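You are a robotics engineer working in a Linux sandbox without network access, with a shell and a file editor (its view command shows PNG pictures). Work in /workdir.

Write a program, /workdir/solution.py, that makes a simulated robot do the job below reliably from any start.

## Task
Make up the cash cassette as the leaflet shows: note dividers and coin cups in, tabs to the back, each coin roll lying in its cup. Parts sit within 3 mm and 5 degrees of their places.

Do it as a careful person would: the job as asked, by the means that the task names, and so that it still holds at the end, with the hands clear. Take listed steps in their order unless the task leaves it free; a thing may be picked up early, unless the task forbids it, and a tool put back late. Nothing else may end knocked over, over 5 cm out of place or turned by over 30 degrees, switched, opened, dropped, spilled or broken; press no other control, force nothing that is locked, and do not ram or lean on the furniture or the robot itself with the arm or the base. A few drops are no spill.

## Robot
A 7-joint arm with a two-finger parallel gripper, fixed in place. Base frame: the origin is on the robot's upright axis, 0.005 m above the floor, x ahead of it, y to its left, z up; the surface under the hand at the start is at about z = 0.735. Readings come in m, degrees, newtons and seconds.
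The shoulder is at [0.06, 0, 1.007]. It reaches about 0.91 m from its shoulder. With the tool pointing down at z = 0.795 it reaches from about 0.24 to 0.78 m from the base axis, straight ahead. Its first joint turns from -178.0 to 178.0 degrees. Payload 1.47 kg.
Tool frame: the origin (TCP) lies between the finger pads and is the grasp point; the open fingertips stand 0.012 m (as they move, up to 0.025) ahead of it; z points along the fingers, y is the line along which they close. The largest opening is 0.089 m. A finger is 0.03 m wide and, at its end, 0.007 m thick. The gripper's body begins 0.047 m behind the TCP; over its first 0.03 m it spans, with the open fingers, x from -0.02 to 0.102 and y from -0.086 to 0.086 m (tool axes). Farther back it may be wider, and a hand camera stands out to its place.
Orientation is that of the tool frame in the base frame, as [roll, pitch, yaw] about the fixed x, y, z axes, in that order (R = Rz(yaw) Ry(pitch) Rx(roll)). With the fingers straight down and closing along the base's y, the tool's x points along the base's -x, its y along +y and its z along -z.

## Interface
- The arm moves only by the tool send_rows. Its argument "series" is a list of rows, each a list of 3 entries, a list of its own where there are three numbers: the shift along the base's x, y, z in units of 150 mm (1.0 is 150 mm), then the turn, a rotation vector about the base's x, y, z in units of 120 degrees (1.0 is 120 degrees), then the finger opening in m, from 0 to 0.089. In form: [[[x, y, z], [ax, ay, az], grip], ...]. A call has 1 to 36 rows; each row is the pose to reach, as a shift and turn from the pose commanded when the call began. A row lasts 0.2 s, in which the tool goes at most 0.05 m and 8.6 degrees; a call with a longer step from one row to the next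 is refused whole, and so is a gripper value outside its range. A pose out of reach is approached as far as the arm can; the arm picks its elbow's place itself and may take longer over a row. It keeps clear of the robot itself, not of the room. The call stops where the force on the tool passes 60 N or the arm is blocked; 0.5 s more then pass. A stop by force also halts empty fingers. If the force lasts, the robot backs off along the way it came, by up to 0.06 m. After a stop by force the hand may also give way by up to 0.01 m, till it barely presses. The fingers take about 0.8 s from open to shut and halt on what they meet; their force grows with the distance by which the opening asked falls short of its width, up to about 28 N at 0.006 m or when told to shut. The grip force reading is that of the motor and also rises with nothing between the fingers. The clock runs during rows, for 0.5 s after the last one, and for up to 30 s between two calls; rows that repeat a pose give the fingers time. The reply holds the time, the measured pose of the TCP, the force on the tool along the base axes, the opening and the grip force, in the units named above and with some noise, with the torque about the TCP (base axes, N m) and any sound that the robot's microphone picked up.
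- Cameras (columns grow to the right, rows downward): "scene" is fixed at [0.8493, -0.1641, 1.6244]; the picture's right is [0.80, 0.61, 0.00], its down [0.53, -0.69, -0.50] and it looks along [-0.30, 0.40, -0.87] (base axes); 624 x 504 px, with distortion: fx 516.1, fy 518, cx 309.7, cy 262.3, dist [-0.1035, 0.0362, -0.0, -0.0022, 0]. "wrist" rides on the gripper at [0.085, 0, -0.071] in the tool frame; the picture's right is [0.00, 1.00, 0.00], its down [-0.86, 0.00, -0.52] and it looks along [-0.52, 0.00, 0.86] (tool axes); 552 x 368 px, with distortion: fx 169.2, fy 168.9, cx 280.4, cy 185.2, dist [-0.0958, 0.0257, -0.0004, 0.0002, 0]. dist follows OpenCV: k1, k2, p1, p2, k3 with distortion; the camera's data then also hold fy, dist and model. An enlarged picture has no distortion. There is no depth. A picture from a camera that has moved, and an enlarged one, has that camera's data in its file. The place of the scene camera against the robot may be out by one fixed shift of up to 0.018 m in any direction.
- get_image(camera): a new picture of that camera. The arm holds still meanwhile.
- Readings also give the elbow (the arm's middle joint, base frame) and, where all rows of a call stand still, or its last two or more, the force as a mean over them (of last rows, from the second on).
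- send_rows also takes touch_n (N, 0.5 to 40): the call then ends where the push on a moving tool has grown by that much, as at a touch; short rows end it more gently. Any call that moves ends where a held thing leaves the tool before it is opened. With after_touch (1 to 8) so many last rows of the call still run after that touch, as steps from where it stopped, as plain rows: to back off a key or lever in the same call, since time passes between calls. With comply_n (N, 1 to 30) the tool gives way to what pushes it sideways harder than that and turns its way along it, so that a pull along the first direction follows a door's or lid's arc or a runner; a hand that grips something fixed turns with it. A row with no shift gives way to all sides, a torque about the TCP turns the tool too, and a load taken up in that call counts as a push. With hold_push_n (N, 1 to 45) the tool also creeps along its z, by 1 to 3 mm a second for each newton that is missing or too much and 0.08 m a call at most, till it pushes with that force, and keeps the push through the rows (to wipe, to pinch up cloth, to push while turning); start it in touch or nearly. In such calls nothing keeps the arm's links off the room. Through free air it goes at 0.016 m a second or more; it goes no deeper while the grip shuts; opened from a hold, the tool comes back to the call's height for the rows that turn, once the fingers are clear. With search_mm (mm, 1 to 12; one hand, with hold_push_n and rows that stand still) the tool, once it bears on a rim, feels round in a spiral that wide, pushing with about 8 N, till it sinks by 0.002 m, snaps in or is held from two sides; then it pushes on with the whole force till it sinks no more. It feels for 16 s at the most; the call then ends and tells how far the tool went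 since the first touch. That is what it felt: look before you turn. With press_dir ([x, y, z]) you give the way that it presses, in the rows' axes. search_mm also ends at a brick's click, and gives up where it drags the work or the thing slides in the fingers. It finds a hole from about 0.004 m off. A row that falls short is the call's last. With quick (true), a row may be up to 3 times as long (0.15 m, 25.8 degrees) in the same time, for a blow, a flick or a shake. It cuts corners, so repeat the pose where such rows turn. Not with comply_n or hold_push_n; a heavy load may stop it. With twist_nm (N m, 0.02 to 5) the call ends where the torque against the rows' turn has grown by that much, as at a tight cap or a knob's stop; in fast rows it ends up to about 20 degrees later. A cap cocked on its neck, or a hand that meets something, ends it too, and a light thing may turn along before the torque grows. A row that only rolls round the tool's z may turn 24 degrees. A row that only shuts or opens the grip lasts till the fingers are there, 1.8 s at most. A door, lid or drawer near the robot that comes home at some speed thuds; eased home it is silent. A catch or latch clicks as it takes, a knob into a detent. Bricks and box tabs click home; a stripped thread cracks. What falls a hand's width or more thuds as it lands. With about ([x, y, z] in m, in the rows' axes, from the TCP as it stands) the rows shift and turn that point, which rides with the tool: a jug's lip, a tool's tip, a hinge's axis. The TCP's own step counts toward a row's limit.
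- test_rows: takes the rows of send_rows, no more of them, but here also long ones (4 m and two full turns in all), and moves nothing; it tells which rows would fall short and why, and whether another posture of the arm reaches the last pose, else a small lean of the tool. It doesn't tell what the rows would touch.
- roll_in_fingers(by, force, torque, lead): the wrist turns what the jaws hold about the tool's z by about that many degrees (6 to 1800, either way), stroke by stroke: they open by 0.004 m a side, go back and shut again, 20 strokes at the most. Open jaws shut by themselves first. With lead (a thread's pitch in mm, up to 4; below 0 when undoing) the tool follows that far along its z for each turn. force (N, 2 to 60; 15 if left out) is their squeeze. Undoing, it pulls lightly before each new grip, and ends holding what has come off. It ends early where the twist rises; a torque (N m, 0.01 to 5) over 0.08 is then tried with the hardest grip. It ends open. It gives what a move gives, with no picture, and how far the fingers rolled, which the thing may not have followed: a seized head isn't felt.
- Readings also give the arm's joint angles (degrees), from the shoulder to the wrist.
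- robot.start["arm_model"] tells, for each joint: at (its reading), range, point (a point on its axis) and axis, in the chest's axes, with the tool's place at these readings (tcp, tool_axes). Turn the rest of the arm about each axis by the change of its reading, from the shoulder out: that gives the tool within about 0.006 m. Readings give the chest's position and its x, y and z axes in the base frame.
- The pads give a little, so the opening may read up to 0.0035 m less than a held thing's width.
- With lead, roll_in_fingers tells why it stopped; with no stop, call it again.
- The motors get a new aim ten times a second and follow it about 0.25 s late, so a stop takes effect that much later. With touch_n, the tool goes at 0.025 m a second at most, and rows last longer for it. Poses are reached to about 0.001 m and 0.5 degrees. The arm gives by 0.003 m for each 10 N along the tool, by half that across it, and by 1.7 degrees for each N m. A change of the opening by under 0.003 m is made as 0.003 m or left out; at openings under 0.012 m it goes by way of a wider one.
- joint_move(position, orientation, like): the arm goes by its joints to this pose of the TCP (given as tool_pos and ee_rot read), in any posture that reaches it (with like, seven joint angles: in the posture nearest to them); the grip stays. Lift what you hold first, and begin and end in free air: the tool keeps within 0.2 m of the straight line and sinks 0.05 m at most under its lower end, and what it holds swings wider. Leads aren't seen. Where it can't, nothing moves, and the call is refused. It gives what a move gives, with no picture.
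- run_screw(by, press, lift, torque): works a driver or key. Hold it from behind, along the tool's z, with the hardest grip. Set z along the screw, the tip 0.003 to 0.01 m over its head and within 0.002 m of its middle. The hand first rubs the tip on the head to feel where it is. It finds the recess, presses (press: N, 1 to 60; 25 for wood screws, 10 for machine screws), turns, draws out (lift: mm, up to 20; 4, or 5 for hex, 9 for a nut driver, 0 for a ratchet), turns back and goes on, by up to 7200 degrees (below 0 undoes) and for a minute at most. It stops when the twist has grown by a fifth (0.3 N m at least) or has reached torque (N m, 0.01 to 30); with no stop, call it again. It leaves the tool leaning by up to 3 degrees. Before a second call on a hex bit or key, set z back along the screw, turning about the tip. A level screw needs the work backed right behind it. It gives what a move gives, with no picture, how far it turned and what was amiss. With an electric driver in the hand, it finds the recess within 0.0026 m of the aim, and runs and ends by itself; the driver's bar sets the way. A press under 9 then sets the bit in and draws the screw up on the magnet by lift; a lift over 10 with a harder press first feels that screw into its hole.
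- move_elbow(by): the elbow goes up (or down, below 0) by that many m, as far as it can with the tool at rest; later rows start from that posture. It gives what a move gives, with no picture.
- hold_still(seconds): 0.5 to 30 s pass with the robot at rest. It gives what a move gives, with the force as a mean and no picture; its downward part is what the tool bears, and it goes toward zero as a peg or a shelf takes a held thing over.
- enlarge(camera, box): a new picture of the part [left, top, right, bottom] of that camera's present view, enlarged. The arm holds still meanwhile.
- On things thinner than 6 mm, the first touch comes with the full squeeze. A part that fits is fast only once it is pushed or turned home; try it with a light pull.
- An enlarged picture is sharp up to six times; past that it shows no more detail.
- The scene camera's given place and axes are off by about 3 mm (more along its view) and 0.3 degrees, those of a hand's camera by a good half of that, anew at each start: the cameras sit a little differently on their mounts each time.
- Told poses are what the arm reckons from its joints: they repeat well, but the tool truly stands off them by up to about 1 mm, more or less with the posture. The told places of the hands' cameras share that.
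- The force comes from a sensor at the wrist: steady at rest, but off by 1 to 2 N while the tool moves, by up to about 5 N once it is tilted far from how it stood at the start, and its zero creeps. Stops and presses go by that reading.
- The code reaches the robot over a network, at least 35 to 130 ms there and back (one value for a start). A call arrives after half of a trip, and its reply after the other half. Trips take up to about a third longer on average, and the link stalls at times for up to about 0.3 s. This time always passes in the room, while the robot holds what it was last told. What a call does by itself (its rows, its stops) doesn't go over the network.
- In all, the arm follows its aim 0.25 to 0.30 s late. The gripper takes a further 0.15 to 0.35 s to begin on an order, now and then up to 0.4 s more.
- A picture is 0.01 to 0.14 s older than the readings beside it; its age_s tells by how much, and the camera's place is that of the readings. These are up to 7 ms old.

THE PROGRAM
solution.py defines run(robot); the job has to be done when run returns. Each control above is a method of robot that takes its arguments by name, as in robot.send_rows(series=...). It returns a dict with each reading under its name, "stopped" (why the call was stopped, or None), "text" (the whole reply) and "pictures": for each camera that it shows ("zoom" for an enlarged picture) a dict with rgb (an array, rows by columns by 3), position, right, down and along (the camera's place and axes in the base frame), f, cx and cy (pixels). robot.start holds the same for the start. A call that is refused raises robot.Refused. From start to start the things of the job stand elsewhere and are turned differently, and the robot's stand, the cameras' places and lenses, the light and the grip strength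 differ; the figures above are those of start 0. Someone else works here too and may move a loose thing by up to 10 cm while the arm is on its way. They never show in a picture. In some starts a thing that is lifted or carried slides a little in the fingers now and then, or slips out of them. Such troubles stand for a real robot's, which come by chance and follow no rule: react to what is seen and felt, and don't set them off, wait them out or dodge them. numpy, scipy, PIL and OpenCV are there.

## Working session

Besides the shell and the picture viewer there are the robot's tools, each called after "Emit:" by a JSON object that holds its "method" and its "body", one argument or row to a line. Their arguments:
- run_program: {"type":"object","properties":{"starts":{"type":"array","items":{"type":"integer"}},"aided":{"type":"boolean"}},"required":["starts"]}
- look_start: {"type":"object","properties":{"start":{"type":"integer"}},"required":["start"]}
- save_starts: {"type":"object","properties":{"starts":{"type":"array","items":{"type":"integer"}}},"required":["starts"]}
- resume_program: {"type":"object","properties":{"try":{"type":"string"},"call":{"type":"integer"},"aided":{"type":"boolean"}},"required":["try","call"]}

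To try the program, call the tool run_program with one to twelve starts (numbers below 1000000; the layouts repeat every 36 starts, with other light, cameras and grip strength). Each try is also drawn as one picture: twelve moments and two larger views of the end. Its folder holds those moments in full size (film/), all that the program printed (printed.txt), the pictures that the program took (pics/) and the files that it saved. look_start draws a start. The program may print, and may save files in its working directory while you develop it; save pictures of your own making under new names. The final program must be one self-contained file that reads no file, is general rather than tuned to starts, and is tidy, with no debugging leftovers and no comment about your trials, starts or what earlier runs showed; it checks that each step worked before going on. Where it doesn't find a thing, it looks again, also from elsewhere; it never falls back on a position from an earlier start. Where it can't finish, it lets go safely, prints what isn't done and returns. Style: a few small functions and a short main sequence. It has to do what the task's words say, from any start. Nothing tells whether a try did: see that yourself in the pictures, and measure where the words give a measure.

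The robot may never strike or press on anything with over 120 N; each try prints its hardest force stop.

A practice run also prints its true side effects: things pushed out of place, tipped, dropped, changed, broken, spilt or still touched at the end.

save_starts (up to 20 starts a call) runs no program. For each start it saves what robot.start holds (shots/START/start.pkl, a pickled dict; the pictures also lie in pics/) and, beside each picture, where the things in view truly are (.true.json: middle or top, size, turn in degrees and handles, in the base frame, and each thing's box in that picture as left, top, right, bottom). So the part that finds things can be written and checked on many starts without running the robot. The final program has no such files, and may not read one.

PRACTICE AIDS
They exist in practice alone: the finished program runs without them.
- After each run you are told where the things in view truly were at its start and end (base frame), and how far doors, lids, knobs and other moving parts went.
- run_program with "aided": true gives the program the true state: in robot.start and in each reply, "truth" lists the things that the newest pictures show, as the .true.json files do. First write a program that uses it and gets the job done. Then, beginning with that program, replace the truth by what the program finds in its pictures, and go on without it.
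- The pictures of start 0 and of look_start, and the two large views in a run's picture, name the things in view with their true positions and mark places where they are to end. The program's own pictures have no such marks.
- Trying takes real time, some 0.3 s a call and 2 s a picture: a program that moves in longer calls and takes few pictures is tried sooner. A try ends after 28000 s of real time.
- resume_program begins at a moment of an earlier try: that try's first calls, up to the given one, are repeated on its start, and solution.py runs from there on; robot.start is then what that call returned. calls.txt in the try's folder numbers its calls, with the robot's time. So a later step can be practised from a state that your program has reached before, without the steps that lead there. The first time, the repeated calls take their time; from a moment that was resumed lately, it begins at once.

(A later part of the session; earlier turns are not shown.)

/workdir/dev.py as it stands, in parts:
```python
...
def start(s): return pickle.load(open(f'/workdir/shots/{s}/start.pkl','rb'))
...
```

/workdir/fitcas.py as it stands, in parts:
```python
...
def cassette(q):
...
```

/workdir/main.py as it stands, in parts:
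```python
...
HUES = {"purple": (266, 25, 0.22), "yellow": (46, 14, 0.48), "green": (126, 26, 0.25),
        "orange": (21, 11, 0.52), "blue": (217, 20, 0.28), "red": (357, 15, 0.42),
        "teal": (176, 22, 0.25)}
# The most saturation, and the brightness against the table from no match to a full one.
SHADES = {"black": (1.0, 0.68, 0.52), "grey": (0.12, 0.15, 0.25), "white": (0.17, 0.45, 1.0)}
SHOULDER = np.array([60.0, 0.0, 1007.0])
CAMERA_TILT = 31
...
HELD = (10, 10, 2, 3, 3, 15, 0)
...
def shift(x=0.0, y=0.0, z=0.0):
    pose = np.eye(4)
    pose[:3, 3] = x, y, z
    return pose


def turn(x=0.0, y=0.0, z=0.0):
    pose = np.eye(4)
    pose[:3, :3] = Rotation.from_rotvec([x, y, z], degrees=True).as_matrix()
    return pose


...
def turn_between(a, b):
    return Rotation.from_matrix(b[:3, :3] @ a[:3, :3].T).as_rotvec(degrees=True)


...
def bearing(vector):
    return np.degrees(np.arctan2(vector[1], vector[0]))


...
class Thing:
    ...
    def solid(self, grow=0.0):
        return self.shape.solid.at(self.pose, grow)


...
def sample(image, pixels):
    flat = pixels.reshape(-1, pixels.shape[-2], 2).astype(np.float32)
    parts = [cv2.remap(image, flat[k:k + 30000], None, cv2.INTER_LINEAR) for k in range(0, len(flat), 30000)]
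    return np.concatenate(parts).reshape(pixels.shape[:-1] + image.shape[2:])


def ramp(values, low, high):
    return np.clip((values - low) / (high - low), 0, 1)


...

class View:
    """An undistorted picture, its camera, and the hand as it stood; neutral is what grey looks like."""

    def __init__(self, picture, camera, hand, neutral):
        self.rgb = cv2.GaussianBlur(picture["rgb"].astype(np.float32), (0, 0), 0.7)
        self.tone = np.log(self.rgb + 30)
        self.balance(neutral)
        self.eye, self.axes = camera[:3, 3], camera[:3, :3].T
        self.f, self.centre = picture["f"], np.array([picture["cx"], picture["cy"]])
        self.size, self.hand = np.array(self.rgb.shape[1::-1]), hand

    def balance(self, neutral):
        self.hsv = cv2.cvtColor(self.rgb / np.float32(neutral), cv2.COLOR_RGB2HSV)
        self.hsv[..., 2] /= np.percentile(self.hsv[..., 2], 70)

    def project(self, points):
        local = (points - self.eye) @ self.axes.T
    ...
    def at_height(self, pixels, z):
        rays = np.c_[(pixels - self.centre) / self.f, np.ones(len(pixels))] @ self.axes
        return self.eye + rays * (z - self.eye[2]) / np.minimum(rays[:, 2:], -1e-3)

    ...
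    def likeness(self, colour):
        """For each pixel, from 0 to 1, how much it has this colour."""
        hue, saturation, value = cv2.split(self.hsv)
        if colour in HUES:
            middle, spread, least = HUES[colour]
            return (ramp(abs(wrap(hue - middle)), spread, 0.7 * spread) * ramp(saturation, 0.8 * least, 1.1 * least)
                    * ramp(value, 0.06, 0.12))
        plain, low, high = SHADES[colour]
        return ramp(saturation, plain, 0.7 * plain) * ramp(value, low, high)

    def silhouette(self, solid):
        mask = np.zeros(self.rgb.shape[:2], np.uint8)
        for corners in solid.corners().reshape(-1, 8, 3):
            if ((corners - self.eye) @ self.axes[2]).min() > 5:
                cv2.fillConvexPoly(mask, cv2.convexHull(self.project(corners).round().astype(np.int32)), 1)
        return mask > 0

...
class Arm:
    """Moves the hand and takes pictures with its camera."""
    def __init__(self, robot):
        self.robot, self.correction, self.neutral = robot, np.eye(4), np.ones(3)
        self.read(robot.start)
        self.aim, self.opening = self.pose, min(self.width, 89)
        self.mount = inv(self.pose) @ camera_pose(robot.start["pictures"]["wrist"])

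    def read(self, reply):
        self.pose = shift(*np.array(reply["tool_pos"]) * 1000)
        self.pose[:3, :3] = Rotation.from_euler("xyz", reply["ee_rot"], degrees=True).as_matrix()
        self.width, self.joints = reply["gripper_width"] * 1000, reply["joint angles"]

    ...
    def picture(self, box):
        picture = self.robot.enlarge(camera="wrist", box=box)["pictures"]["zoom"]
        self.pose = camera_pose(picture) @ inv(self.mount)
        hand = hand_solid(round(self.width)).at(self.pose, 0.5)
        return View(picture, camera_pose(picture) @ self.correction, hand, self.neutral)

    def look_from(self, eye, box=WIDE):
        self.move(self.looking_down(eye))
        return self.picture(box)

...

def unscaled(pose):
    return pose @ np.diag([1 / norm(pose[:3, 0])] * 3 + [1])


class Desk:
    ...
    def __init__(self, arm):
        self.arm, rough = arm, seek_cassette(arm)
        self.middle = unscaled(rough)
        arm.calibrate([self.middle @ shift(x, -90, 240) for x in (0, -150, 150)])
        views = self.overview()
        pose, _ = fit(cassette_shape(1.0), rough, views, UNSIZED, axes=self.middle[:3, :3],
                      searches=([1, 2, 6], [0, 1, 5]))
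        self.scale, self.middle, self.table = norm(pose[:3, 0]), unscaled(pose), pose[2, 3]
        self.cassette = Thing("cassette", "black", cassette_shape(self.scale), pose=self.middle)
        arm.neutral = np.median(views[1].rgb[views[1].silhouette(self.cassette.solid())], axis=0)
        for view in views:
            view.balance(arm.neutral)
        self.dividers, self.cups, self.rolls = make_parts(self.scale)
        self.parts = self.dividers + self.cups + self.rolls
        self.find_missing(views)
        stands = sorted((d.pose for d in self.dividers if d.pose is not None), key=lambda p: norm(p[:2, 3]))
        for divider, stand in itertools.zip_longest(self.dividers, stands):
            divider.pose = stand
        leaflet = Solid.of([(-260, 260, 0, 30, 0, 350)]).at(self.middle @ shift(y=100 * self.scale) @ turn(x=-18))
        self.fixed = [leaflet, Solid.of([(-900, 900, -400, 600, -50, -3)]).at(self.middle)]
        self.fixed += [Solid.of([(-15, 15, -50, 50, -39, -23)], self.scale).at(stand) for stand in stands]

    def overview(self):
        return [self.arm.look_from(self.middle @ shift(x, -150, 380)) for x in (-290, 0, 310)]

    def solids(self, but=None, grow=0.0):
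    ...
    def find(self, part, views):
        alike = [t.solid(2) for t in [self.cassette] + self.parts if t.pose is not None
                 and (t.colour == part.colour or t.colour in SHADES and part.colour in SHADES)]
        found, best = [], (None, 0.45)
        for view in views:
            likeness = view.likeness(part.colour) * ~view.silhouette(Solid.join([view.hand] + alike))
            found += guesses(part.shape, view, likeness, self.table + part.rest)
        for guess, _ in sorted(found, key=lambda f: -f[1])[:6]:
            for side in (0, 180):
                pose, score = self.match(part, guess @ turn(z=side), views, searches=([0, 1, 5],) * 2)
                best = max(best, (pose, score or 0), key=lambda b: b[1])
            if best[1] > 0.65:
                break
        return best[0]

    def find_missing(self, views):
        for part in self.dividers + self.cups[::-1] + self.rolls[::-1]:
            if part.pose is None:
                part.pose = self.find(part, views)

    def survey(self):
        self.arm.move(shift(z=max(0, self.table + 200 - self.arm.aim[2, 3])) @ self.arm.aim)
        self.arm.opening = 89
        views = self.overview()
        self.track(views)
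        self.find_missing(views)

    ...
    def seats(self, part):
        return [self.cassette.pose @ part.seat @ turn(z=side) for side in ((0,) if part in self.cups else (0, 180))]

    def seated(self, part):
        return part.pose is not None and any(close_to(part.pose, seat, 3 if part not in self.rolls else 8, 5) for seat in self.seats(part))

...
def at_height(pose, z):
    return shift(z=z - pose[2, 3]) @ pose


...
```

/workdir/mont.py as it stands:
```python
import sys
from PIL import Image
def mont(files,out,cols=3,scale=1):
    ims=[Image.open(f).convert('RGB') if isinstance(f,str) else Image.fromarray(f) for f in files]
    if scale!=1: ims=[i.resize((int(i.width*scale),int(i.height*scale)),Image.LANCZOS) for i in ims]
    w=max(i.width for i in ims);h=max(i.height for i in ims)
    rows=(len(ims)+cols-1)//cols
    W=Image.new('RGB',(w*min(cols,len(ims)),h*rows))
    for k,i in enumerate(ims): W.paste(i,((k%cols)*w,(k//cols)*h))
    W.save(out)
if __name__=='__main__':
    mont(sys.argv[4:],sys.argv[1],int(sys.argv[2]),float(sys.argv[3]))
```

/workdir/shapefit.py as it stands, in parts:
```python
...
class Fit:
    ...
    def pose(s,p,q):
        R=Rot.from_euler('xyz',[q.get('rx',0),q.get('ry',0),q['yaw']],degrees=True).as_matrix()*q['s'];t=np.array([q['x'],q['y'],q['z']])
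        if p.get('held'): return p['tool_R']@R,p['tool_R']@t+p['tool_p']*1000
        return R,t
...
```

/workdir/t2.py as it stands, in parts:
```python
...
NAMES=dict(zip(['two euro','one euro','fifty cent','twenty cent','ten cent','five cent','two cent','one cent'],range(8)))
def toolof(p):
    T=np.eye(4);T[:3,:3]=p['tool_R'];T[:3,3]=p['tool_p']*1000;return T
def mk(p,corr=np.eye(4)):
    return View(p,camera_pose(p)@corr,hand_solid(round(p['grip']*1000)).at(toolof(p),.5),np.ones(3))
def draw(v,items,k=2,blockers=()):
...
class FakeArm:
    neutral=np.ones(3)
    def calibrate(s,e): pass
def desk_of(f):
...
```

```bash
cd /workdir && cat > t5.py <<'EOF'
from t2 import *
for s in range(0,8):
    a=Arm(type('R',(),dict(start=dev.start(s))));print(s,a.mount[:3,3],np.round(turn_between(a.mount,turn(y=-31)@turn(z=90))*10))
ims=[]
for f in cal:
    L=pickle.load(open(f,'rb'))
    if f[14:16] in ('39','41','42','45','54','62'):
        d,L,V,corr=desk_of(f);v=V[2];print(f,corr[:3,3],d.arm.neutral)
        g=lambda x:np.repeat(np.clip(x*255,0,255).astype(np.uint8)[...,None],3,2)
        c=(slice(60,340),slice(0,300))
        ims+=[np.clip(v.rgb/d.arm.neutral*d.arm.neutral.mean(),0,255).astype(np.uint8)[c],g(v.hsv[...,1]*3)[c],g(v.hsv[...,2]/1.5)[c],g(v.likeness('white'))[c],g(v.likeness('grey'))[c]]
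mont(ims,'v/a.png',5,1)
EOF
python3 t5.py
```

```text
0 [ 86.6  -0.3 -70.4] [1. 1. 0.]
1 [ 86.7   0.  -70.3] [1. 1. 1.]
2 [ 86.3   0.1 -70.5] [ 1.  1. -1.]
3 [ 86.6  -0.2 -70.2] [-0.  2.  0.]
4 [ 86.4  -0.2 -70.3] [-1.  2.  1.]
5 [ 86.5  -0.2 -70.1] [1. 2. 0.]
6 [ 86.4  -0.2 -70.3] [ 0.  2. -0.]
7 [ 86.2   0.1 -70.3] [ 1. -0.  0.]
runs/007_start39/log.pkl [-0.2  0.8  5.3] [37.2 35.1 32.6]
runs/007_start41/log.pkl [-1.3  1.1 -0.3] [35.8 38.1 42. ]
runs/007_start42/log.pkl [-1.3  3.   0.1] [42.1 40.1 39.7]
runs/007_start45/log.pkl [-0.8  2.5 -1.1] [42.5 45.2 51.2]
runs/007_start54/log.pkl [0.3 0.8 2.7] [41.8 38.1 34.2]
runs/007_start62/log.pkl [-1.4  1.6 -0.9] [41.7 41.1 42.9]
```

View /workdir/v/a.png

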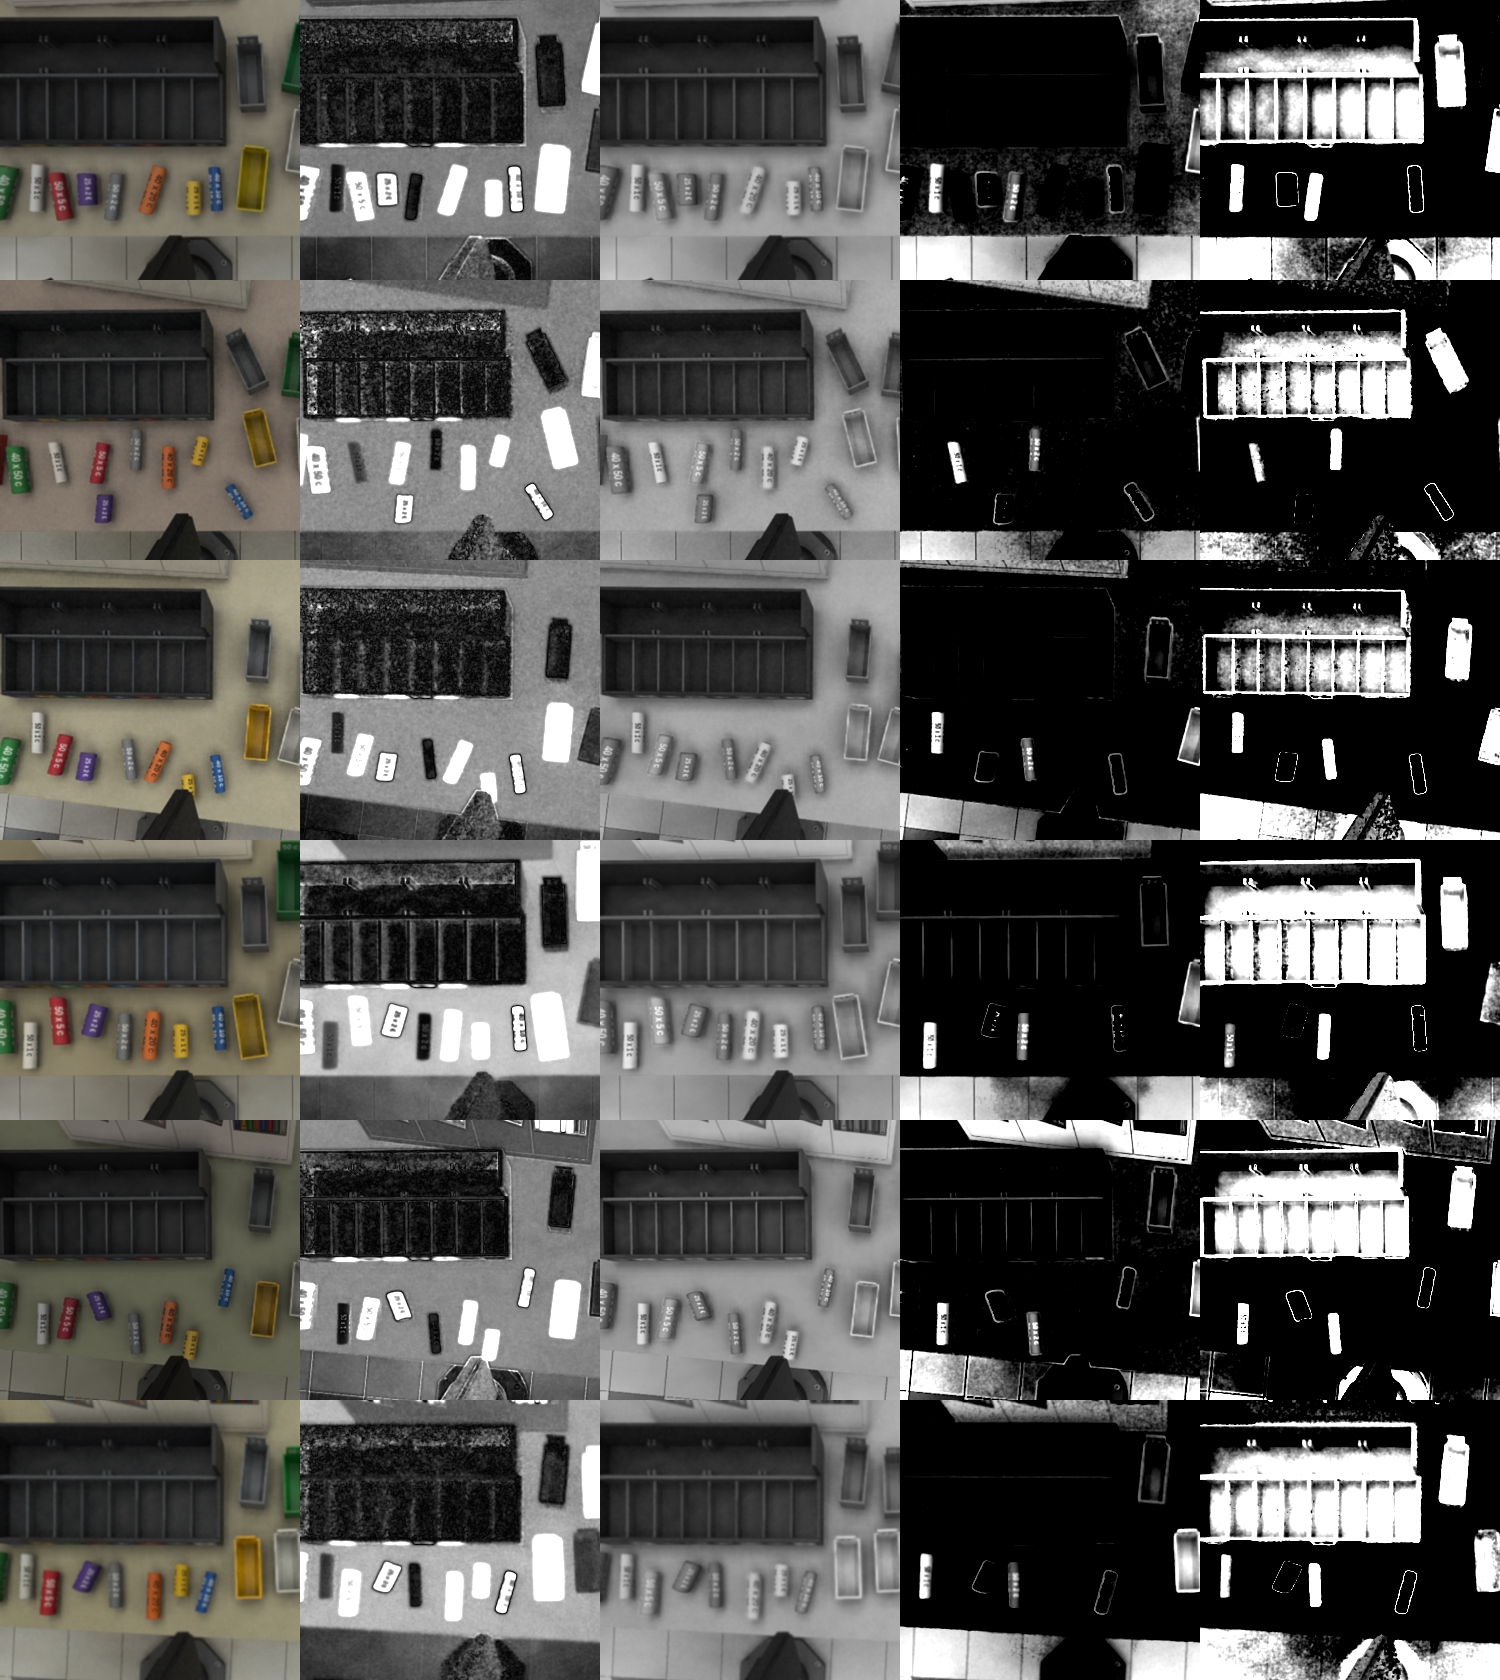

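```bash
cd /workdir && python3 - <<'EOF'
s=open('main.py').read()
def rep(a,b,n=1):
    global s
    assert a in s,a
    s=s.replace(a,b)
rep('''# The most saturation, and the brightness against the table from no match to a full one.
SHADES = {"black": (1.0, 0.68, 0.52), "grey": (0.12, 0.15, 0.25), "white": (0.17, 0.45, 1.0)}
''','')
rep('''        plain, low, high = SHADES[colour]
        return ramp(saturation, plain, 0.7 * plain) * ramp(value, low, high)
''','''        if colour == "black":
            return ramp(value, 0.68, 0.52)
        return ramp(saturation / self.light.table, 0.8, 0.6) * ramp(value, 0.12, 0.22)
''')
rep('''        hue, saturation, value = cv2.split(self.hsv)
''','''        hue, saturation, value = cv2.split(cv2.cvtColor(self.rgb / self.light.grey, cv2.COLOR_RGB2HSV))
        value /= np.percentile(value[::4, ::4], 70)
''')
rep('''    def balance(self, neutral):
        self.hsv = cv2.cvtColor(self.rgb / np.float32(neutral), cv2.COLOR_RGB2HSV)
        self.hsv[..., 2] /= np.percentile(self.hsv[..., 2], 70)

''','')
rep('''        self.balance(neutral)
''','')
rep('''class View:
    """An undistorted picture, its camera, and the hand as it stood; neutral is what grey looks like."""

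    def __init__(self, picture, camera, hand, neutral):''','''class Light:
    """What grey looks like in the hand camera, and how saturated the table top is beside it."""

    def __init__(self):
        self.grey, self.table = np.ones(3, np.float32), 0.2

    def measure(self, view, cassette):
        inside = view.silhouette(cassette.solid())
        self.grey = np.median(view.rgb[inside], axis=0)
        table = np.median(view.rgb[view.silhouette(cassette.solid(120)) & ~inside], axis=0) / self.grey
        self.table = np.ptp(table) / table.max()


class View:
    """An undistorted picture, its camera, and the hand as it stood."""

    def __init__(self, picture, camera, hand, light):''')
rep("self.size, self.hand = np.array(self.rgb.shape[1::-1]), hand","self.size, self.hand, self.light = np.array(self.rgb.shape[1::-1]), hand, light")
rep("self.robot, self.correction, self.neutral = robot, np.eye(4), np.ones(3)","self.robot, self.correction, self.light = robot, np.eye(4), Light()")
rep("hand, self.neutral)","hand, self.light)")
rep('''        arm.neutral = np.median(views[1].rgb[views[1].silhouette(self.cassette.solid())], axis=0)
        for view in views:
            view.balance(arm.neutral)
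''','''        arm.light.measure(views[1], self.cassette)
''')
rep("t.colour in SHADES and part.colour in SHADES","t.colour not in HUES and part.colour not in HUES")
rep('''        for part in self.dividers + self.cups[::-1] + self.rolls[::-1]:
            if part.pose is None:
                part.pose = self.find(part, views)
''','''        missing = [part for part in self.parts if part.pose is None]
        for part in missing:
            part.pose = self.find(part, views)
        for grey, white in (self.cups[-2:], self.rolls[-2:]):
            if all(part in missing and part.pose is not None for part in (grey, white)):
                if brightness(grey, views) > brightness(white, views):
                    grey.pose, white.pose = (at_height(b.pose, self.table + a.rest) for a, b in ((grey, white), (white, grey)))
''')
rep('''def unscaled(pose):''','''def brightness(thing, views):
    return np.median(np.concatenate([view.rgb[view.silhouette(thing.solid())] / np.median(view.rgb) for view in views]))


def unscaled(pose):''')
rep('''        return [self.arm.look_from(self.middle @ shift(x, -150, 380)) for x in (-290, 0, 310)]
''','''        ahead = shift(*SHOULDER[:2], self.middle[2, 3]) @ turn(z=bearing(self.middle[:3, 3] - SHOULDER) - 90)
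        spots = (-300, 400), (-150, 620), (170, 620), (320, 400)
        return [self.arm.look_from(ahead @ shift(x, y, 350)) for x, y in spots]
''')
rep('''        self.arm.opening = 89
        views = self.overview()''','''        views = self.overview()''')
rep('''        ahead = shift(*SHOULDER''','''        self.arm.opening = 89
        ahead = shift(*SHOULDER''')
rep("None, cv2.INTER_LINEAR)","None, cv2.INTER_LINEAR, borderMode=cv2.BORDER_REPLICATE)")
open('main.py','w').write(s)
EOF
cat > harness.py <<'EOF'


# ======================= dev harness
import pickle, time, traceback
np.set_printoptions(precision=1, suppress=True, linewidth=220)
_LOG = []
_S = {}
def _rel(a, b):
    d = inv(a) @ b
    return np.r_[d[:3, 3], Rotation.from_matrix(d[:3, :3]).as_rotvec(degrees=True)]
def _state():
    d = _S.get("desk")
    if d is None or not hasattr(d, "parts"): return None
    return {t.name: None if t.pose is None else t.pose.copy() for t in [d.cassette] + d.parts}
class _Robot:
    def __init__(s, r): s.r = r; s.start = r.start; s.Refused = r.Refused; s.n = 0
    def __getattr__(s, k):
        def f(**kw):
            s.n += 1
            if _LOG and "after" not in _LOG[-1]: _LOG[-1]["after"] = _state()
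            r = getattr(s.r, k)(**kw); s.last = r
            if "tool_pos" in r:
                _S["clock"] = r["clock"]
                print(f"  #{s.n} {k} n={len(kw.get('series', []))} {'T' if 'touch_n' in kw else ''} t={r['clock']} p={np.array(r['tool_pos'])*1000} F={r['contact_force']} M={r['ft_torque']} g={r['gripper_width']*1000:.1f} q={np.round(r['joint angles']).astype(int)}", r["stopped"] or "")
                extra = [l for l in r["text"].splitlines() if any(w in l.lower() for w in ("sound", "reach", "thud", "left", "slip", "click", "heard"))]
                if extra: print("    TEXT", extra)
            return r
        return f
def _wrap(owner, name, before=None, after=None):
    old = owner[name] if isinstance(owner, dict) else getattr(owner, name)
    def new(*a, **k):
        b = before(*a, **k) if before else None
        r = old(*a, **k)
        if after: after(r, b, *a, **k)
        return r
    if isinstance(owner, dict): owner[name] = new
    else: setattr(owner, name, new)
def _pic(v, b, arm, *a):
    p = dict(arm.robot.last["pictures"]["zoom"]); p["png"] = cv2.imencode(".png", p.pop("rgb"))[1]
    d = _S.get("desk")
    _LOG.append(dict(pic=p, pose=arm.pose, aim=arm.aim, width=arm.width, corr=arm.correction, truth=arm.robot.last.get("truth"), before=_state(),
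                     call=arm.robot.n, held=getattr(getattr(d, "held", None), "name", None), part=_S.get("part"), clock=_S.get("clock")))
    print(f"  #{arm.robot.n} PIC {len(_LOG)-1} pose-aim {np.r_[arm.pose[:3,3]-arm.aim[:3,3], turn_between(arm.aim, arm.pose)]}")
_wrap(Arm, "picture", after=_pic)
_wrap(Desk, "__init__", before=lambda d, *a: _S.update(desk=d), after=lambda r, b, d, *a: print("DESK", d.scale, d.table, d.arm.correction[:3, 3], d.arm.light.grey, d.arm.light.table, "missing", [p.name for p in d.parts if p.pose is None]))
def _match(r, b, d, thing, pose, *a, **k):
    if r[1] is not None and _S.get("tracking"):
        e = _rel(pose, r[0])
        if r[1] < 0.55 or abs(e).max() > 2 or thing.name in (_S.get("part"), "cassette"): print(f"      track {thing.name} {r[1]:.2f} {e}", "LOST" * bool(r[1] <= 0.45))
_wrap(Desk, "match", after=_match)
_wrap(Desk, "track", before=lambda *a, **k: _S.update(tracking=1), after=lambda *a, **k: _S.update(tracking=0))
def _plan(p, b, d, part, *a, **k):
    t = p.grasp.tool
    print(f"  PLAN {part.name} at {(inv(d.middle) @ part.pose)[:3, 3]} tcp {t[:3, 3]} z {np.round(t[:3, 2], 2).tolist()} w {p.grasp.width:.1f} open {p.opening:.1f} drop {p.drop} cost {p.cost:.1f}")
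_wrap(globals(), "plan_move", after=_plan)
_wrap(globals(), "install", before=lambda a, d, p: (_S.update(part=p.name), print("== ", p.name, _S.get("clock"))),
      after=lambda r, b, a, d, p: print("RESULT", p.name, d.seated(p), None if p.pose is None or d.cassette.pose is None else min((_rel(s, p.pose) for s in d.seats(p)), key=norm)))
def _fit(r, b, shape, pose, views, freedom, *a, **k):
    if freedom is HELD: print(f"      held {r[1]:.2f} {_rel(pose, r[0])}")
_wrap(globals(), "fit", after=_fit)
_run = run
def run(robot):
    t = time.process_time()
    try: _run(_Robot(robot))
    except Exception: print("CRASH", traceback.format_exc())
    d = _S.get("desk")
    pickle.dump(dict(log=_LOG, end=_state(), **{k: getattr(d, k, None) for k in ("scale", "table", "middle")}, light=vars(d.arm.light) if d else None), open("log.pkl", "wb"))
    print("END cpu", round(time.process_time() - t), "clock", _S.get("clock"))
    print("\n" * 3000)
EOF
cat > build.sh <<'EOF'
cat main.py harness.py $1 > solution.py && python3 -c "import solution"
EOF
sh build.sh && python3 t2.py | grep -v "cup [0-9]$"
```

```text
Traceback (most recent call last):
  File "/workdir/t2.py", line 32, in <module>
    t=time.time();d,L,V,corr=desk_of(f);t=time.time()-t
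                             ~~~~~~~^^^
  File "/workdir/t2.py", line 29, in desk_of
    return Desk(FakeArm()),L,V,corr
           ~~~~^^^^^^^^^^^
  File "/workdir/main.py", line 633, in __init__
    self.arm, rough = arm, seek_cassette(arm)
                           ~~~~~~~~~~~~~^^^^^
  File "/workdir/t2.py", line 26, in <lambda>
    main.seek_cassette=lambda arm:spot_cassette(mk(L[1]))
                                  ~~~~~~~~~~~~~^^^^^^^^^^
  File "/workdir/main.py", line 601, in spot_cassette
    for (guess, _), side in itertools.product(guesses(shape, view, view.likeness("black"), TABLE_GUESS + 35, 1),
                                                                   ~~~~~~~~~~~~~^^^^^^^^^
  File "/workdir/main.py", line 378, in likeness
    hue, saturation, value = cv2.split(cv2.cvtColor(self.rgb / self.light.grey, cv2.COLOR_RGB2HSV))
                                                               ^^^^^^^^^^^^^^^
AttributeError: 'numpy.ndarray' object has no attribute 'grey'
```

```bash
cd /workdir && sed -i 's/,.5),np.ones(3))/,.5),LIGHT)/; s/    neutral=np.ones(3)/    light=LIGHT/; s/^def toolof/LIGHT=Light()\ndef toolof/' t2.py && python3 t2.py | grep -v "cup [0-9]$"
```

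```text
007_start37 11.3 z -0.5 err 1.2 scores 88 78 81 69 77 68 68 78 70 79 84 93 98 80 89 82 85 76 70
007_start39 13.1 z -1.0 err 2.3 scores 90 82 83 72 64 72 67 78 -- 67 86 95 93 77 93 85 87 68 76
007_start40 12.1 z -1.7 err 2.2 scores 71 75 65 70 65 62 67 69 63 69 66 89 88 81 91 78 79 73 78
   BAD two cent coin roll 29
007_start41 12.2 z -0.2 err 2.0 scores 81 72 71 78 65 72 60 73 70 71 77 91 90 82 88 84 91 67 85
007_start42 11.7 z -1.3 err 2.1 scores 90 87 78 71 77 78 67 76 63 71 80 96 95 76 97 89 88 80 83
007_start45 13.0 z 0.5 err 1.7 scores 89 79 80 75 74 65 64 68 66 80 82 90 95 83 96 80 86 74 94
007_start49 11.3 z -1.3 err 2.4 scores 81 75 75 77 65 76 71 70 70 73 80 97 97 81 95 90 91 71 68
007_start54 11.4 z -0.9 err 2.9 scores 85 82 78 79 76 68 74 78 71 74 81 97 81 79 94 85 91 72 78
007_start62 15.8 z -0.8 err 2.3 scores 70 62 66 64 72 61 63 62 66 67 72 91 86 77 95 74 81 69 71
007_start65 12.5 z -0.2 err 2.6 scores 83 76 76 71 83 69 64 72 65 72 75 91 95 77 95 84 87 74 77
```

Emit:
{"method": "run_program", "body": {
  "starts": [37,41,45],
  "aided": true
}}

```text
start 37: the program ran to its end; ended at 132 s after 77 calls; force stops 0; side effects: none; picture: runs/008_start37/film.png
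truly, at the start (base frame, m): cash cassette middle [0.591, 0.381, 0.771], turned -41.0 degrees; two euro coin cup middle [0.404, 0.581, 0.767], turned -42.0 degrees; two euro coin roll middle [0.4, 0.24, 0.756], turned -36.0 degrees; one euro coin cup middle [0.703, 0.113, 0.767], turned -45.0 degrees; one euro coin roll middle [0.546, 0.123, 0.754], turned -24.0 degrees; fifty cent coin cup middle [0.851, 0.159, 0.767], turned -43.0 degrees; fifty cent coin roll middle [0.312, 0.363, 0.755], turned -42.0 degrees; twenty cent coin cup middle [0.194, 0.513, 0.767], turned -47.0 degrees; twenty cent coin roll middle [0.52, 0.208, 0.754], turned -40.0 degrees; ten cent coin cup middle [0.293, 0.629, 0.767], turned -55.0 degrees; ten cent coin roll middle [0.615, 0.119, 0.753], turned -48.0 degrees; five cent coin cup middle [0.299, 0.485, 0.767], turned -56.0 degrees; five cent coin roll middle [0.368, 0.304, 0.753], turned -46.0 degrees; two cent coin cup middle [0.816, 0.225, 0.767], turned -37.0 degrees; two cent coin roll middle [0.469, 0.228, 0.752], turned -49.0 degrees; one cent coin cup middle [0.718, 0.019, 0.767], turned -52.0 degrees
truly, at the end (base frame, m): cash cassette middle [0.591, 0.381, 0.771], turned -41.0 degrees; two euro coin cup middle [0.404, 0.581, 0.767], turned -42.0 degrees; two euro coin roll middle [0.4, 0.24, 0.756], turned -36.0 degrees; one euro coin cup middle [0.703, 0.113, 0.767], turned -45.0 degrees; one euro coin roll middle [0.546, 0.123, 0.754], turned -24.0 degrees; fifty cent coin cup middle [0.851, 0.159, 0.767], turned -43.0 degrees; fifty cent coin roll middle [0.312, 0.363, 0.755], turned -42.0 degrees; twenty cent coin cup middle [0.194, 0.513, 0.767], turned -47.0 degrees; twenty cent coin roll middle [0.52,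 0.208, 0.754], turned -40.0 degrees; ten cent coin cup middle [0.293, 0.629, 0.767], turned -55.0 degrees; ten cent coin roll middle [0.615, 0.119, 0.753], turned -48.0 degrees; five cent coin cup middle [0.299, 0.485, 0.767], turned -56.0 degrees; five cent coin roll middle [0.368, 0.304, 0.753], turned -46.0 degrees; two cent coin cup middle [0.816, 0.225, 0.767], turned -37.0 degrees; two cent coin roll middle [0.469, 0.228, 0.752], turned -49.0 degrees; one cent coin cup middle [0.718, 0.019, 0.767], turned -52.0 degrees

start 41: the program ran to its end; ended at 231 s after 147 calls; force stops 0; side effects: none; picture: runs/008_start41/film.png
truly, at the start (base frame, m): cash cassette middle [0.612, 0.371, 0.764], turned -48.0 degrees; two euro coin cup middle [0.453, 0.574, 0.76], turned -37.0 degrees; two euro coin roll middle [0.409, 0.208, 0.75], turned -53.0 degrees; one euro coin cup middle [0.707, 0.071, 0.76], turned -34.0 degrees; one euro coin roll middle [0.613, 0.144, 0.749], turned -63.0 degrees; fifty cent coin cup middle [0.853, 0.111, 0.76], turned -56.0 degrees; fifty cent coin roll middle [0.353, 0.38, 0.749], turned -41.0 degrees; twenty cent coin cup middle [0.233, 0.49, 0.76], turned -71.0 degrees; twenty cent coin roll middle [0.549, 0.168, 0.748], turned -49.0 degrees; ten cent coin cup middle [0.352, 0.607, 0.76], turned -59.0 degrees; ten cent coin roll middle [0.591, 0.023, 0.747], turned -16.0 degrees; five cent coin cup middle [0.33, 0.44, 0.76], turned -55.0 degrees; five cent coin roll middle [0.468, 0.273, 0.748], turned -59.0 degrees; two cent coin cup middle [0.797, 0.184, 0.76], turned -23.0 degrees; two cent coin roll middle [0.533, 0.238, 0.747], turned -50.0 degrees; one cent coin cup middle [0.761, -0.004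, 0.76], turned -45.0 degrees
truly, at the end (base frame, m): cash cassette middle [0.612, 0.371, 0.764], turned -48.0 degrees; two euro coin cup middle [0.476, 0.471, 0.766], turned -48.0 degrees; two euro coin roll middle [0.409, 0.208, 0.75], turned -53.0 degrees; one euro coin cup middle [0.707, 0.071, 0.76], turned -34.0 degrees; one euro coin roll middle [0.519, 0.442, 0.755], turned -43.0 degrees; fifty cent coin cup middle [0.853, 0.111, 0.76], turned -56.0 degrees; fifty cent coin roll middle [0.353, 0.38, 0.749], turned -41.0 degrees; twenty cent coin cup middle [0.233, 0.49, 0.76], turned -71.0 degrees; twenty cent coin roll middle [0.549, 0.168, 0.748], turned -49.0 degrees; ten cent coin cup middle [0.352, 0.607, 0.76], turned -59.0 degrees; ten cent coin roll middle [0.591, 0.023, 0.747], turned -16.0 degrees; five cent coin cup middle [0.635, 0.296, 0.766], turned -48.0 degrees; five cent coin roll middle [0.468, 0.273, 0.748], turned -59.0 degrees; two cent coin cup middle [0.797, 0.184, 0.76], turned -23.0 degrees; two cent coin roll middle [0.533, 0.238, 0.747], turned -50.0 degrees; one cent coin cup middle [0.761, -0.004, 0.76], turned -45.0 degrees

start 45: the program ran to its end; ended at 261 s after 159 calls; force stops 0; side effects: none; picture: runs/008_start45/film.png
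truly, at the start (base frame, m): cash cassette middle [0.553, 0.389, 0.777], turned -43.0 degrees; two euro coin cup middle [0.376, 0.6, 0.773], turned -38.0 degrees; two euro coin roll middle [0.415, 0.288, 0.761], turned -60.0 degrees; one euro coin cup middle [0.625, 0.071, 0.773], turned -35.0 degrees; one euro coin roll middle [0.508, 0.146, 0.76], turned -42.0 degrees; fifty cent coin cup middle [0.862, 0.215, 0.773], turned -43.0 degrees; fifty cent coin roll middle [0.275, 0.402, 0.76], turned -41.0 degrees; twenty cent coin cup middle [0.187, 0.553, 0.773], turned -46.0 degrees; twenty cent coin roll middle [0.474, 0.193, 0.759], turned -49.0 degrees; ten cent coin cup middle [0.316, 0.705, 0.773], turned -26.0 degrees; ten cent coin roll middle [0.579, 0.113, 0.758], turned -39.0 degrees; five cent coin cup middle [0.224, 0.468, 0.773], turned -61.0 degrees; five cent coin roll middle [0.363, 0.335, 0.759], turned -38.0 degrees; two cent coin cup middle [0.772, 0.216, 0.773], turned -41.0 degrees; two cent coin roll middle [0.433, 0.228, 0.757], turned -46.0 degrees; one cent coin cup middle [0.728, 0.057, 0.773], turned -55.0 degrees
truly, at the end (base frame, m): cash cassette middle [0.554, 0.389, 0.777], turned -43.0 degrees; two euro coin cup middle [0.389, 0.492, 0.779], turned -43.0 degrees; two euro coin roll middle [0.415, 0.288, 0.761], turned -60.0 degrees; one euro coin cup middle [0.625, 0.071, 0.773], turned -35.0 degrees; one euro coin roll middle [0.418, 0.448, 0.767], turned -42.0 degrees; fifty cent coin cup middle [0.862, 0.215, 0.773], turned -43.0 degrees; fifty cent coin roll middle [0.275, 0.402, 0.76], turned -41.0 degrees; twenty cent coin cup middle [0.187, 0.553, 0.773], turned -46.0 degrees; twenty cent coin roll middle [0.474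, 0.193, 0.759], turned -49.0 degrees; ten cent coin cup middle [0.316, 0.705, 0.773], turned -26.0 degrees; ten cent coin roll middle [0.579, 0.113, 0.758], turned -39.0 degrees; five cent coin cup middle [0.588, 0.307, 0.779], turned -43.0 degrees; five cent coin roll middle [0.363, 0.335, 0.759], turned -38.0 degrees; two cent coin cup middle [0.772, 0.216, 0.773], turned -41.0 degrees; two cent coin roll middle [0.433, 0.228, 0.757], turned -46.0 degrees; one cent coin cup middle [0.728, 0.057, 0.773], turned -55.0 degrees
```

```bash
cd /workdir && head -30 runs/008_start37/printed.txt | cut -c1-200; echo; grep -v "#\|no room\|^$\|^==\|RESULT.*False" runs/008_start45/printed.txt | cut -c1-160 | head -70
```

```text
  #1 joint_move n=0  t=4.0 p=[ 390.3  207.7 1055. ] F=[0.0, -0.3, -0.1] M=[0.03, -0.01, 0.04] g=88.9 q=[ 34 -41  -1 149  -5  40   8] 
  #2 PIC 0 pose-aim [-0.5  0.3 -0.3  0.1 -0.3  0.1]
  #3 send_rows n=7  t=6.7 p=[507.1 287.7 874.4] F=[-0.1, -0.2, -0.1] M=[0.03, -0.02, 0.02] g=39.9 q=[ 57   8 -22 135  53  12 -62] 
  #4 PIC 1 pose-aim [-0.9  0.2 -0.8  0.2 -0.1  0. ]
  #5 send_rows n=11  t=9.7 p=[177.3 455.2 985.4] F=[0.1, -0.3, -0.1] M=[0.04, -0.01, 0.04] g=88.9 q=[ 56 -15  25 137 -26  38  64] 
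  #6 PIC 2 pose-aim [-0.8  0.3 -0.3 -0.   0.1 -0.1]
  #7 send_rows n=8  t=12.1 p=[444.9 462.4 985.2] F=[-0.3, -0.4, 0.2] M=[0.05, -0.04, 0.02] g=88.9 q=[ 42   7  10 117 -20  28  32] 
  #8 PIC 3 pose-aim [ 0.3  0.1 -0.1 -0.   0.1 -0.1]
  #9 send_rows n=10  t=14.9 p=[631.2 202.8 984.8] F=[-0.2, 0.1, -0.1] M=[0.0, -0.05, 0.0] g=88.9 q=[ 16   8   2 116  19  28 -32] 
  #10 PIC 4 pose-aim [ 0.   0.2 -0.3  0.1  0.1  0. ]
  #11 send_rows n=8  t=17.2 p=[540.7 -47.5 984.6] F=[0.0, -0.1, 0.0] M=[0.02, -0.01, 0.01] g=88.9 q=[  2 -11 -14 134  32  40 -70] 
  #12 PIC 5 pose-aim [-0.4  0.4 -0.7  0.1  0.  -0. ]
DESK 1.0420818578021613 741.4318219144315 [1.  0.8 0.4] [48.9 45.6 46.7] 0.20417064 missing []
==  note divider 1 17.2
  PLAN note divider 1 at [ 414.5 -177.4   40.3] tcp [ 0.   4.8 36.3] z [-0.0, -0.5, -0.87] w 4.2 open 20.2 drop 0.5 cost 0.1
  #13 send_rows n=8  t=31.3 p=[782.8 -27.7 861.6] F=[-0.1, -0.1, 0.2] M=[0.0, -0.02, 0.0] g=20.1 q=[  0  46 -12  75  45  49 -80] 
  #14 PIC 6 pose-aim [-0.5  0.2 -0.4 -0.  -0.1 -0.2]
      track note divider 1 0.97 [-0.  -0.3  0.6  0.   0.1  0.2] 
      track note divider 2 0.81 [-0.4  2.   0.3  0.   0.5  0.7] 
  #15 send_rows n=1 T t=32.3 p=[783.3 -27.2 859.2] F=[-0.2, -0.2, -0.1] M=[0.03, -0.03, 0.02] g=20.1 q=[  0  46 -12  75  45  49 -81] 
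  #16 send_rows n=9 T t=34.8 p=[783.8 -27.2 818.2] F=[0.2, -0.2, 0.0] M=[0.03, 0.0, 0.03] g=20.1 q=[ -1  50 -10  75  46  46 -84] 
  #17 send_rows n=1  t=36.1 p=[783.8 -27.1 818.2] F=[0.3, -0.1, 0.2] M=[0.02, 0.02, 0.04] g=4.2 q=[ -1  50 -10  75  46  46 -84] 
  #18 send_rows n=19  t=40.8 p=[548.  494.3 886.3] F=[-0.1, -0.2, -0.5] M=[0.06, -0.03, 0.01] g=4.2 q=[ 61  33 -18  99  27  21 -23] 
  #19 PIC 7 pose-aim [ 0.1  0.1 -0.5  0.3  0.1  0. ]
      held 0.87 [-0.4  0.8  0.9  0.7 -0.   0.9]
      track cassette 0.94 [-0.1  0.2 -0.   0.2 -0.1  0. ] 
  #20 send_rows n=2  t=42.0 p=[547.7 494.5 886.4] F=[-0.1, 0.0, -0.1] M=[-0.01, -0.03, 0.0] g=4.2 q=[ 62  33 -18 100  27  20 -22] 
  #21 send_rows n=14 T t=45.5 p=[547.8 493.9 821. ] F=[0.1, -0.7, 1.3] M=[-0.05, 0.02, 0.06] g=4.2 q=[ 57  39 -12 100  30  12 -26] 
  #22 send_rows n=1  t=46.7 p=[546.8 494.6 819.8] F=[-0.3, -0.1, 0.1] M=[0.02, -0.05, 0.0] g=12.2 q=[ 57  39 -12 100  31  12 -26] 
  #23 send_rows n=3  t=48.0 p=[547.3 494.6 866.2] F=[-0.3, -0.2, -0.1] M=[0.03, -0.06, 0.0] g=12.2 q=[ 60  34 -15 100  27  17 -23] 

DESK 1.064162360616632 747.1695076739722 [-1.4  2.5 -0.9] [46.3 49.4 55.8] 0.24724828 missing []
  PLAN note divider 1 at [ 424.6 -159.3   41.4] tcp [ 0.   4.8 37.1] z [-0.0, -0.5, -0.87] w 4.3 open 20.3 drop 0.5 cost 0.1
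      track note divider 1 0.97 [ 0.   0.4  0.8 -0.2  0.1  0.1] 
      track note divider 2 0.85 [-0.2  2.3 -0.   0.   0.   0.7] 
      track 1 euro cup 0.80 [ 0.3  2.4 -2.  -0.  -0.2  0.2] 
      track 10 cent roll 0.64 [ 1.8 -1.1 -1.1  0.   0.   3.2] 
      held 0.83 [-0.2 -0.3  0.5 -0.8 -0.2  1. ]
      track cassette 0.86 [ 0.2 -0.1 -0.2  0.1 -0.1  0.1] 
      track cassette 0.87 [-0.1  0.1  0.2  0.1 -0.   0. ] 
      track note divider 1 0.84 [ 0.6 -1.5  0.6 -0.  -0.2 -0.2] 
RESULT note divider 1 True [ 0.5 -1.5  0.4  0.  -0.2 -0.2]
  PLAN note divider 2 at [424.2 -55.3  41.7] tcp [ 0.   4.8 37.1] z [-0.0, -0.5, -0.87] w 4.3 open 20.3 drop 0.5 cost 0.1
      track note divider 2 0.93 [-0.5 -1.9  0.2  0.   0.   0.1] 
      track note divider 3 0.90 [ 0.3 -2.2  0.1 -0.  -0.1  1.2] 
      track 10 cent roll 0.92 [-0.3  0.1 -0.   0.  -0.  -2.4] 
      held 0.87 [-1.  -0.5  0.1 -0.7  0.9  1.3]
      track cassette 0.88 [-0.1  0.  -0.4  0.1  0.1 -0. ] 
      track note divider 1 0.88 [-0.3  2.2 -0.3 -0.1 -0.  -0. ] 
      track cassette 0.84 [-0.  -0.4  0.2 -0.  -0.   0. ] 
      track note divider 2 0.94 [ 0.3  0.6  0.2 -0.   0.  -0.1] 
RESULT note divider 2 True [ 0.2  0.2 -0.  -0.  -0.  -0.1]
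  PLAN note divider 3 at [424.6  51.4  41.9] tcp [ -0.  -19.4  35.4] z [0.0, 0.79, -0.62] w 4.3 open 20.3 drop 0.5 cost 2.0
      track note divider 3 0.95 [ 0.1  1.3 -0.6 -0.   0.2 -0.2] 
      held 0.89 [-0.5 -0.9 -0.9 -0.5  0.5 -0.3]
      track cassette 0.94 [ 0.1 -0.5  0.  -0.2  0.  -0. ] 
      track cassette 0.94 [ 0.   0.1  0.1 -0.  -0.1 -0. ] 
      track note divider 3 0.88 [-0.2  0.1  1.1  0.   0.2  0.5] 
RESULT note divider 3 True [-0.2  0.   1.   0.1  0.2  0.5]
  PLAN 2 euro cup at [-273.7   31.9   14.3] tcp [ 22.9 -17.5  28.8] z [0.0, 0.5, -0.87] w 3.2 open 15.2 drop 0.5 cost 1.0
      track cassette 0.89 [-0.6  1.2  0.5  0.  -0.1  0. ] 
      track 2 euro cup 0.92 [ 0.1  0.8  0.9 -0.  -0.1  0.1] 
      held 0.82 [ 0.3 -0.2  0.4  0.6 -1.4 -0. ]
      track cassette 0.92 [-0.2 -0.5  0.1  0.2 -0.   0. ] 
      track cassette 0.92 [ 0.  -0.2 -0.1  0.1  0.1  0. ] 
      track 2 euro cup 0.91 [-0.4  1.   0.1 -0.  -0.   0.4] 
RESULT 2 euro cup True [ 0.1  0.3 -0.1 -0.1 -0.   0.3]
  PLAN 1 euro cup at [ 268.3 -185.1   15.3] tcp [22.9 -4.7 28.8] z [0.0, 0.5, -0.87] w 3.2 open 19.2 drop 0.5 cost 0.1
    TEXT ['out of reach, approached as far as the arm can: row 19 (row 19: joint 6 at its end (1 is at the shoulder); short by 0.007 m and 3.0 degrees)']
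1 euro cup: the arm did not get where it was sent
  PLAN 1 euro cup at [ 268.3 -185.1   15.3] tcp [22.9 -4.7 28.8] z [0.0, 0.5, -0.87] w 3.2 open 19.2 drop 0.5 cost 0.1
    TEXT ['out of reach, approached as far as the arm can: row 1 (row 1: joint 6 at its end (1 is at the shoulder); short by 0.013 m and 5.0 degrees)']
1 euro cup: the arm did not get where it was sent
  PLAN 1 euro cup at [ 268.3 -185.1   15.3] tcp [22.9 -4.7 28.8] z [0.0, 0.5, -0.87] w 3.2 open 19.2 drop 0.5 cost 0.1
    TEXT ['out of reach, approached as far as the arm can: row 1 (row 1: joint 6 at its end (1 is at the shoulder); short by 0.013 m and 5.0 degrees)']
1 euro cup: the arm did not get where it was sent
  PLAN 1 euro cup at [ 268.3 -185.1   15.3] tcp [22.9 -4.7 28.8] z [0.0, 0.5, -0.87] w 3.2 open 19.2 drop 0.5 cost 0.1
    TEXT ['out of reach, approached as far as the arm can: row 1 (row 1: joint 6 at its end (1 is at the shoulder); short by 0.016 m and 6.0 degrees)']
1 euro cup: the arm did not get where it was sent
  PLAN 50 cent cup at [344.8  83.2  15.3] tcp [22.9 -9.3 28. ] z [0.0, 0.71, -0.71] w 3.2 open 19.2 drop 0.5 cost 1.1
    TEXT ['out of reach, approached as far as the arm can: row 2 (row 2: joint 6 at its end (1 is at the shoulder); short by 0.009 m and 3.0 degrees)']
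50 cent cup: the arm did not get where it was sent
  PLAN 50 cent cup at [344.8  83.2  15.3] tcp [22.9 -9.3 28. ] z [0.0, 0.71, -0.71] w 3.2 open 19.2 drop 0.5 cost 1.1
    TEXT ['out of reach, approached as far as the arm can: row 14 (row 14: the arm is stretched; short by 0.01 m and 3.0 degrees)']
50 cent cup: the arm did not get where it was sent
  PLAN 50 cent cup at [344.8  83.2  15.3] tcp [22.9 -9.3 28. ] z [0.0, 0.71, -0.71] w 3.2 open 19.2 drop 0.5 cost 1.1
    TEXT ['out of reach, approached as far as the arm can: row 3 (row 3: the arm is stretched; short by 0.014 m and 6.0 degrees)']
50 cent cup: the arm did not get where it was sent
  PLAN 50 cent cup at [344.8  83.2  15.3] tcp [22.9 -9.3 28. ] z [0.0, 0.71, -0.71] w 3.2 open 19.2 drop 0.5 cost 1.1
    TEXT ['out of reach, approached as far as the arm can: row 3 (row 3: the arm is stretched; short by 0.014 m and 6.0 degrees)']
50 cent cup: the arm did not get where it was sent
  PLAN 20 cent cup at [-380.7 -131.6   14.5] tcp [ -0.  -55.3  28.5] z [0.0, 0.0, -1.0] w 3.2 open 19.2 drop 2.5 cost 4.6
    TEXT ['out of reach, approached as far as the arm can: row 13 (row 13: joint 6 at its end (1 is at the shoulder); short by 0.029 m and 3.0 degrees)']
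20 cent cup: the arm did not get where it was sent
  PLAN 20 cent cup at [-380.7 -131.6   14.5] tcp [ -0.  -55.3  28.5] z [0.0, 0.0, -1.0] w 3.2 open 19.2 drop 2.5 cost 4.6
    TEXT ['out of reach, approached as far as the arm can: row 1 (row 1: joint 6 at its end (1 is at the shoulder); short by 0.025 m and 3.0 degrees)']
20 cent cup: the arm did not get where it was sent
  PLAN 20 cent cup at [-380.7 -131.6   14.5] tcp [ -0.  -55.3  28.5] z [0.0, 0.0, -1.0] w 3.2 open 19.2 drop 2.5 cost 4.6
    TEXT ['out of reach, approached as far as the arm can: row 1 (row 1: joint 6 at its end (1 is at the shoulder); short by 0.024 m and 2.0 degrees)']
20 cent cup: the arm did not get where it was sent
  PLAN 20 cent cup at [-380.7 -131.6   14.5] tcp [ -0.  -55.3  28.5] z [0.0, 0.0, -1.0] w 3.2 open 19.2 drop 2.5 cost 4.6
```

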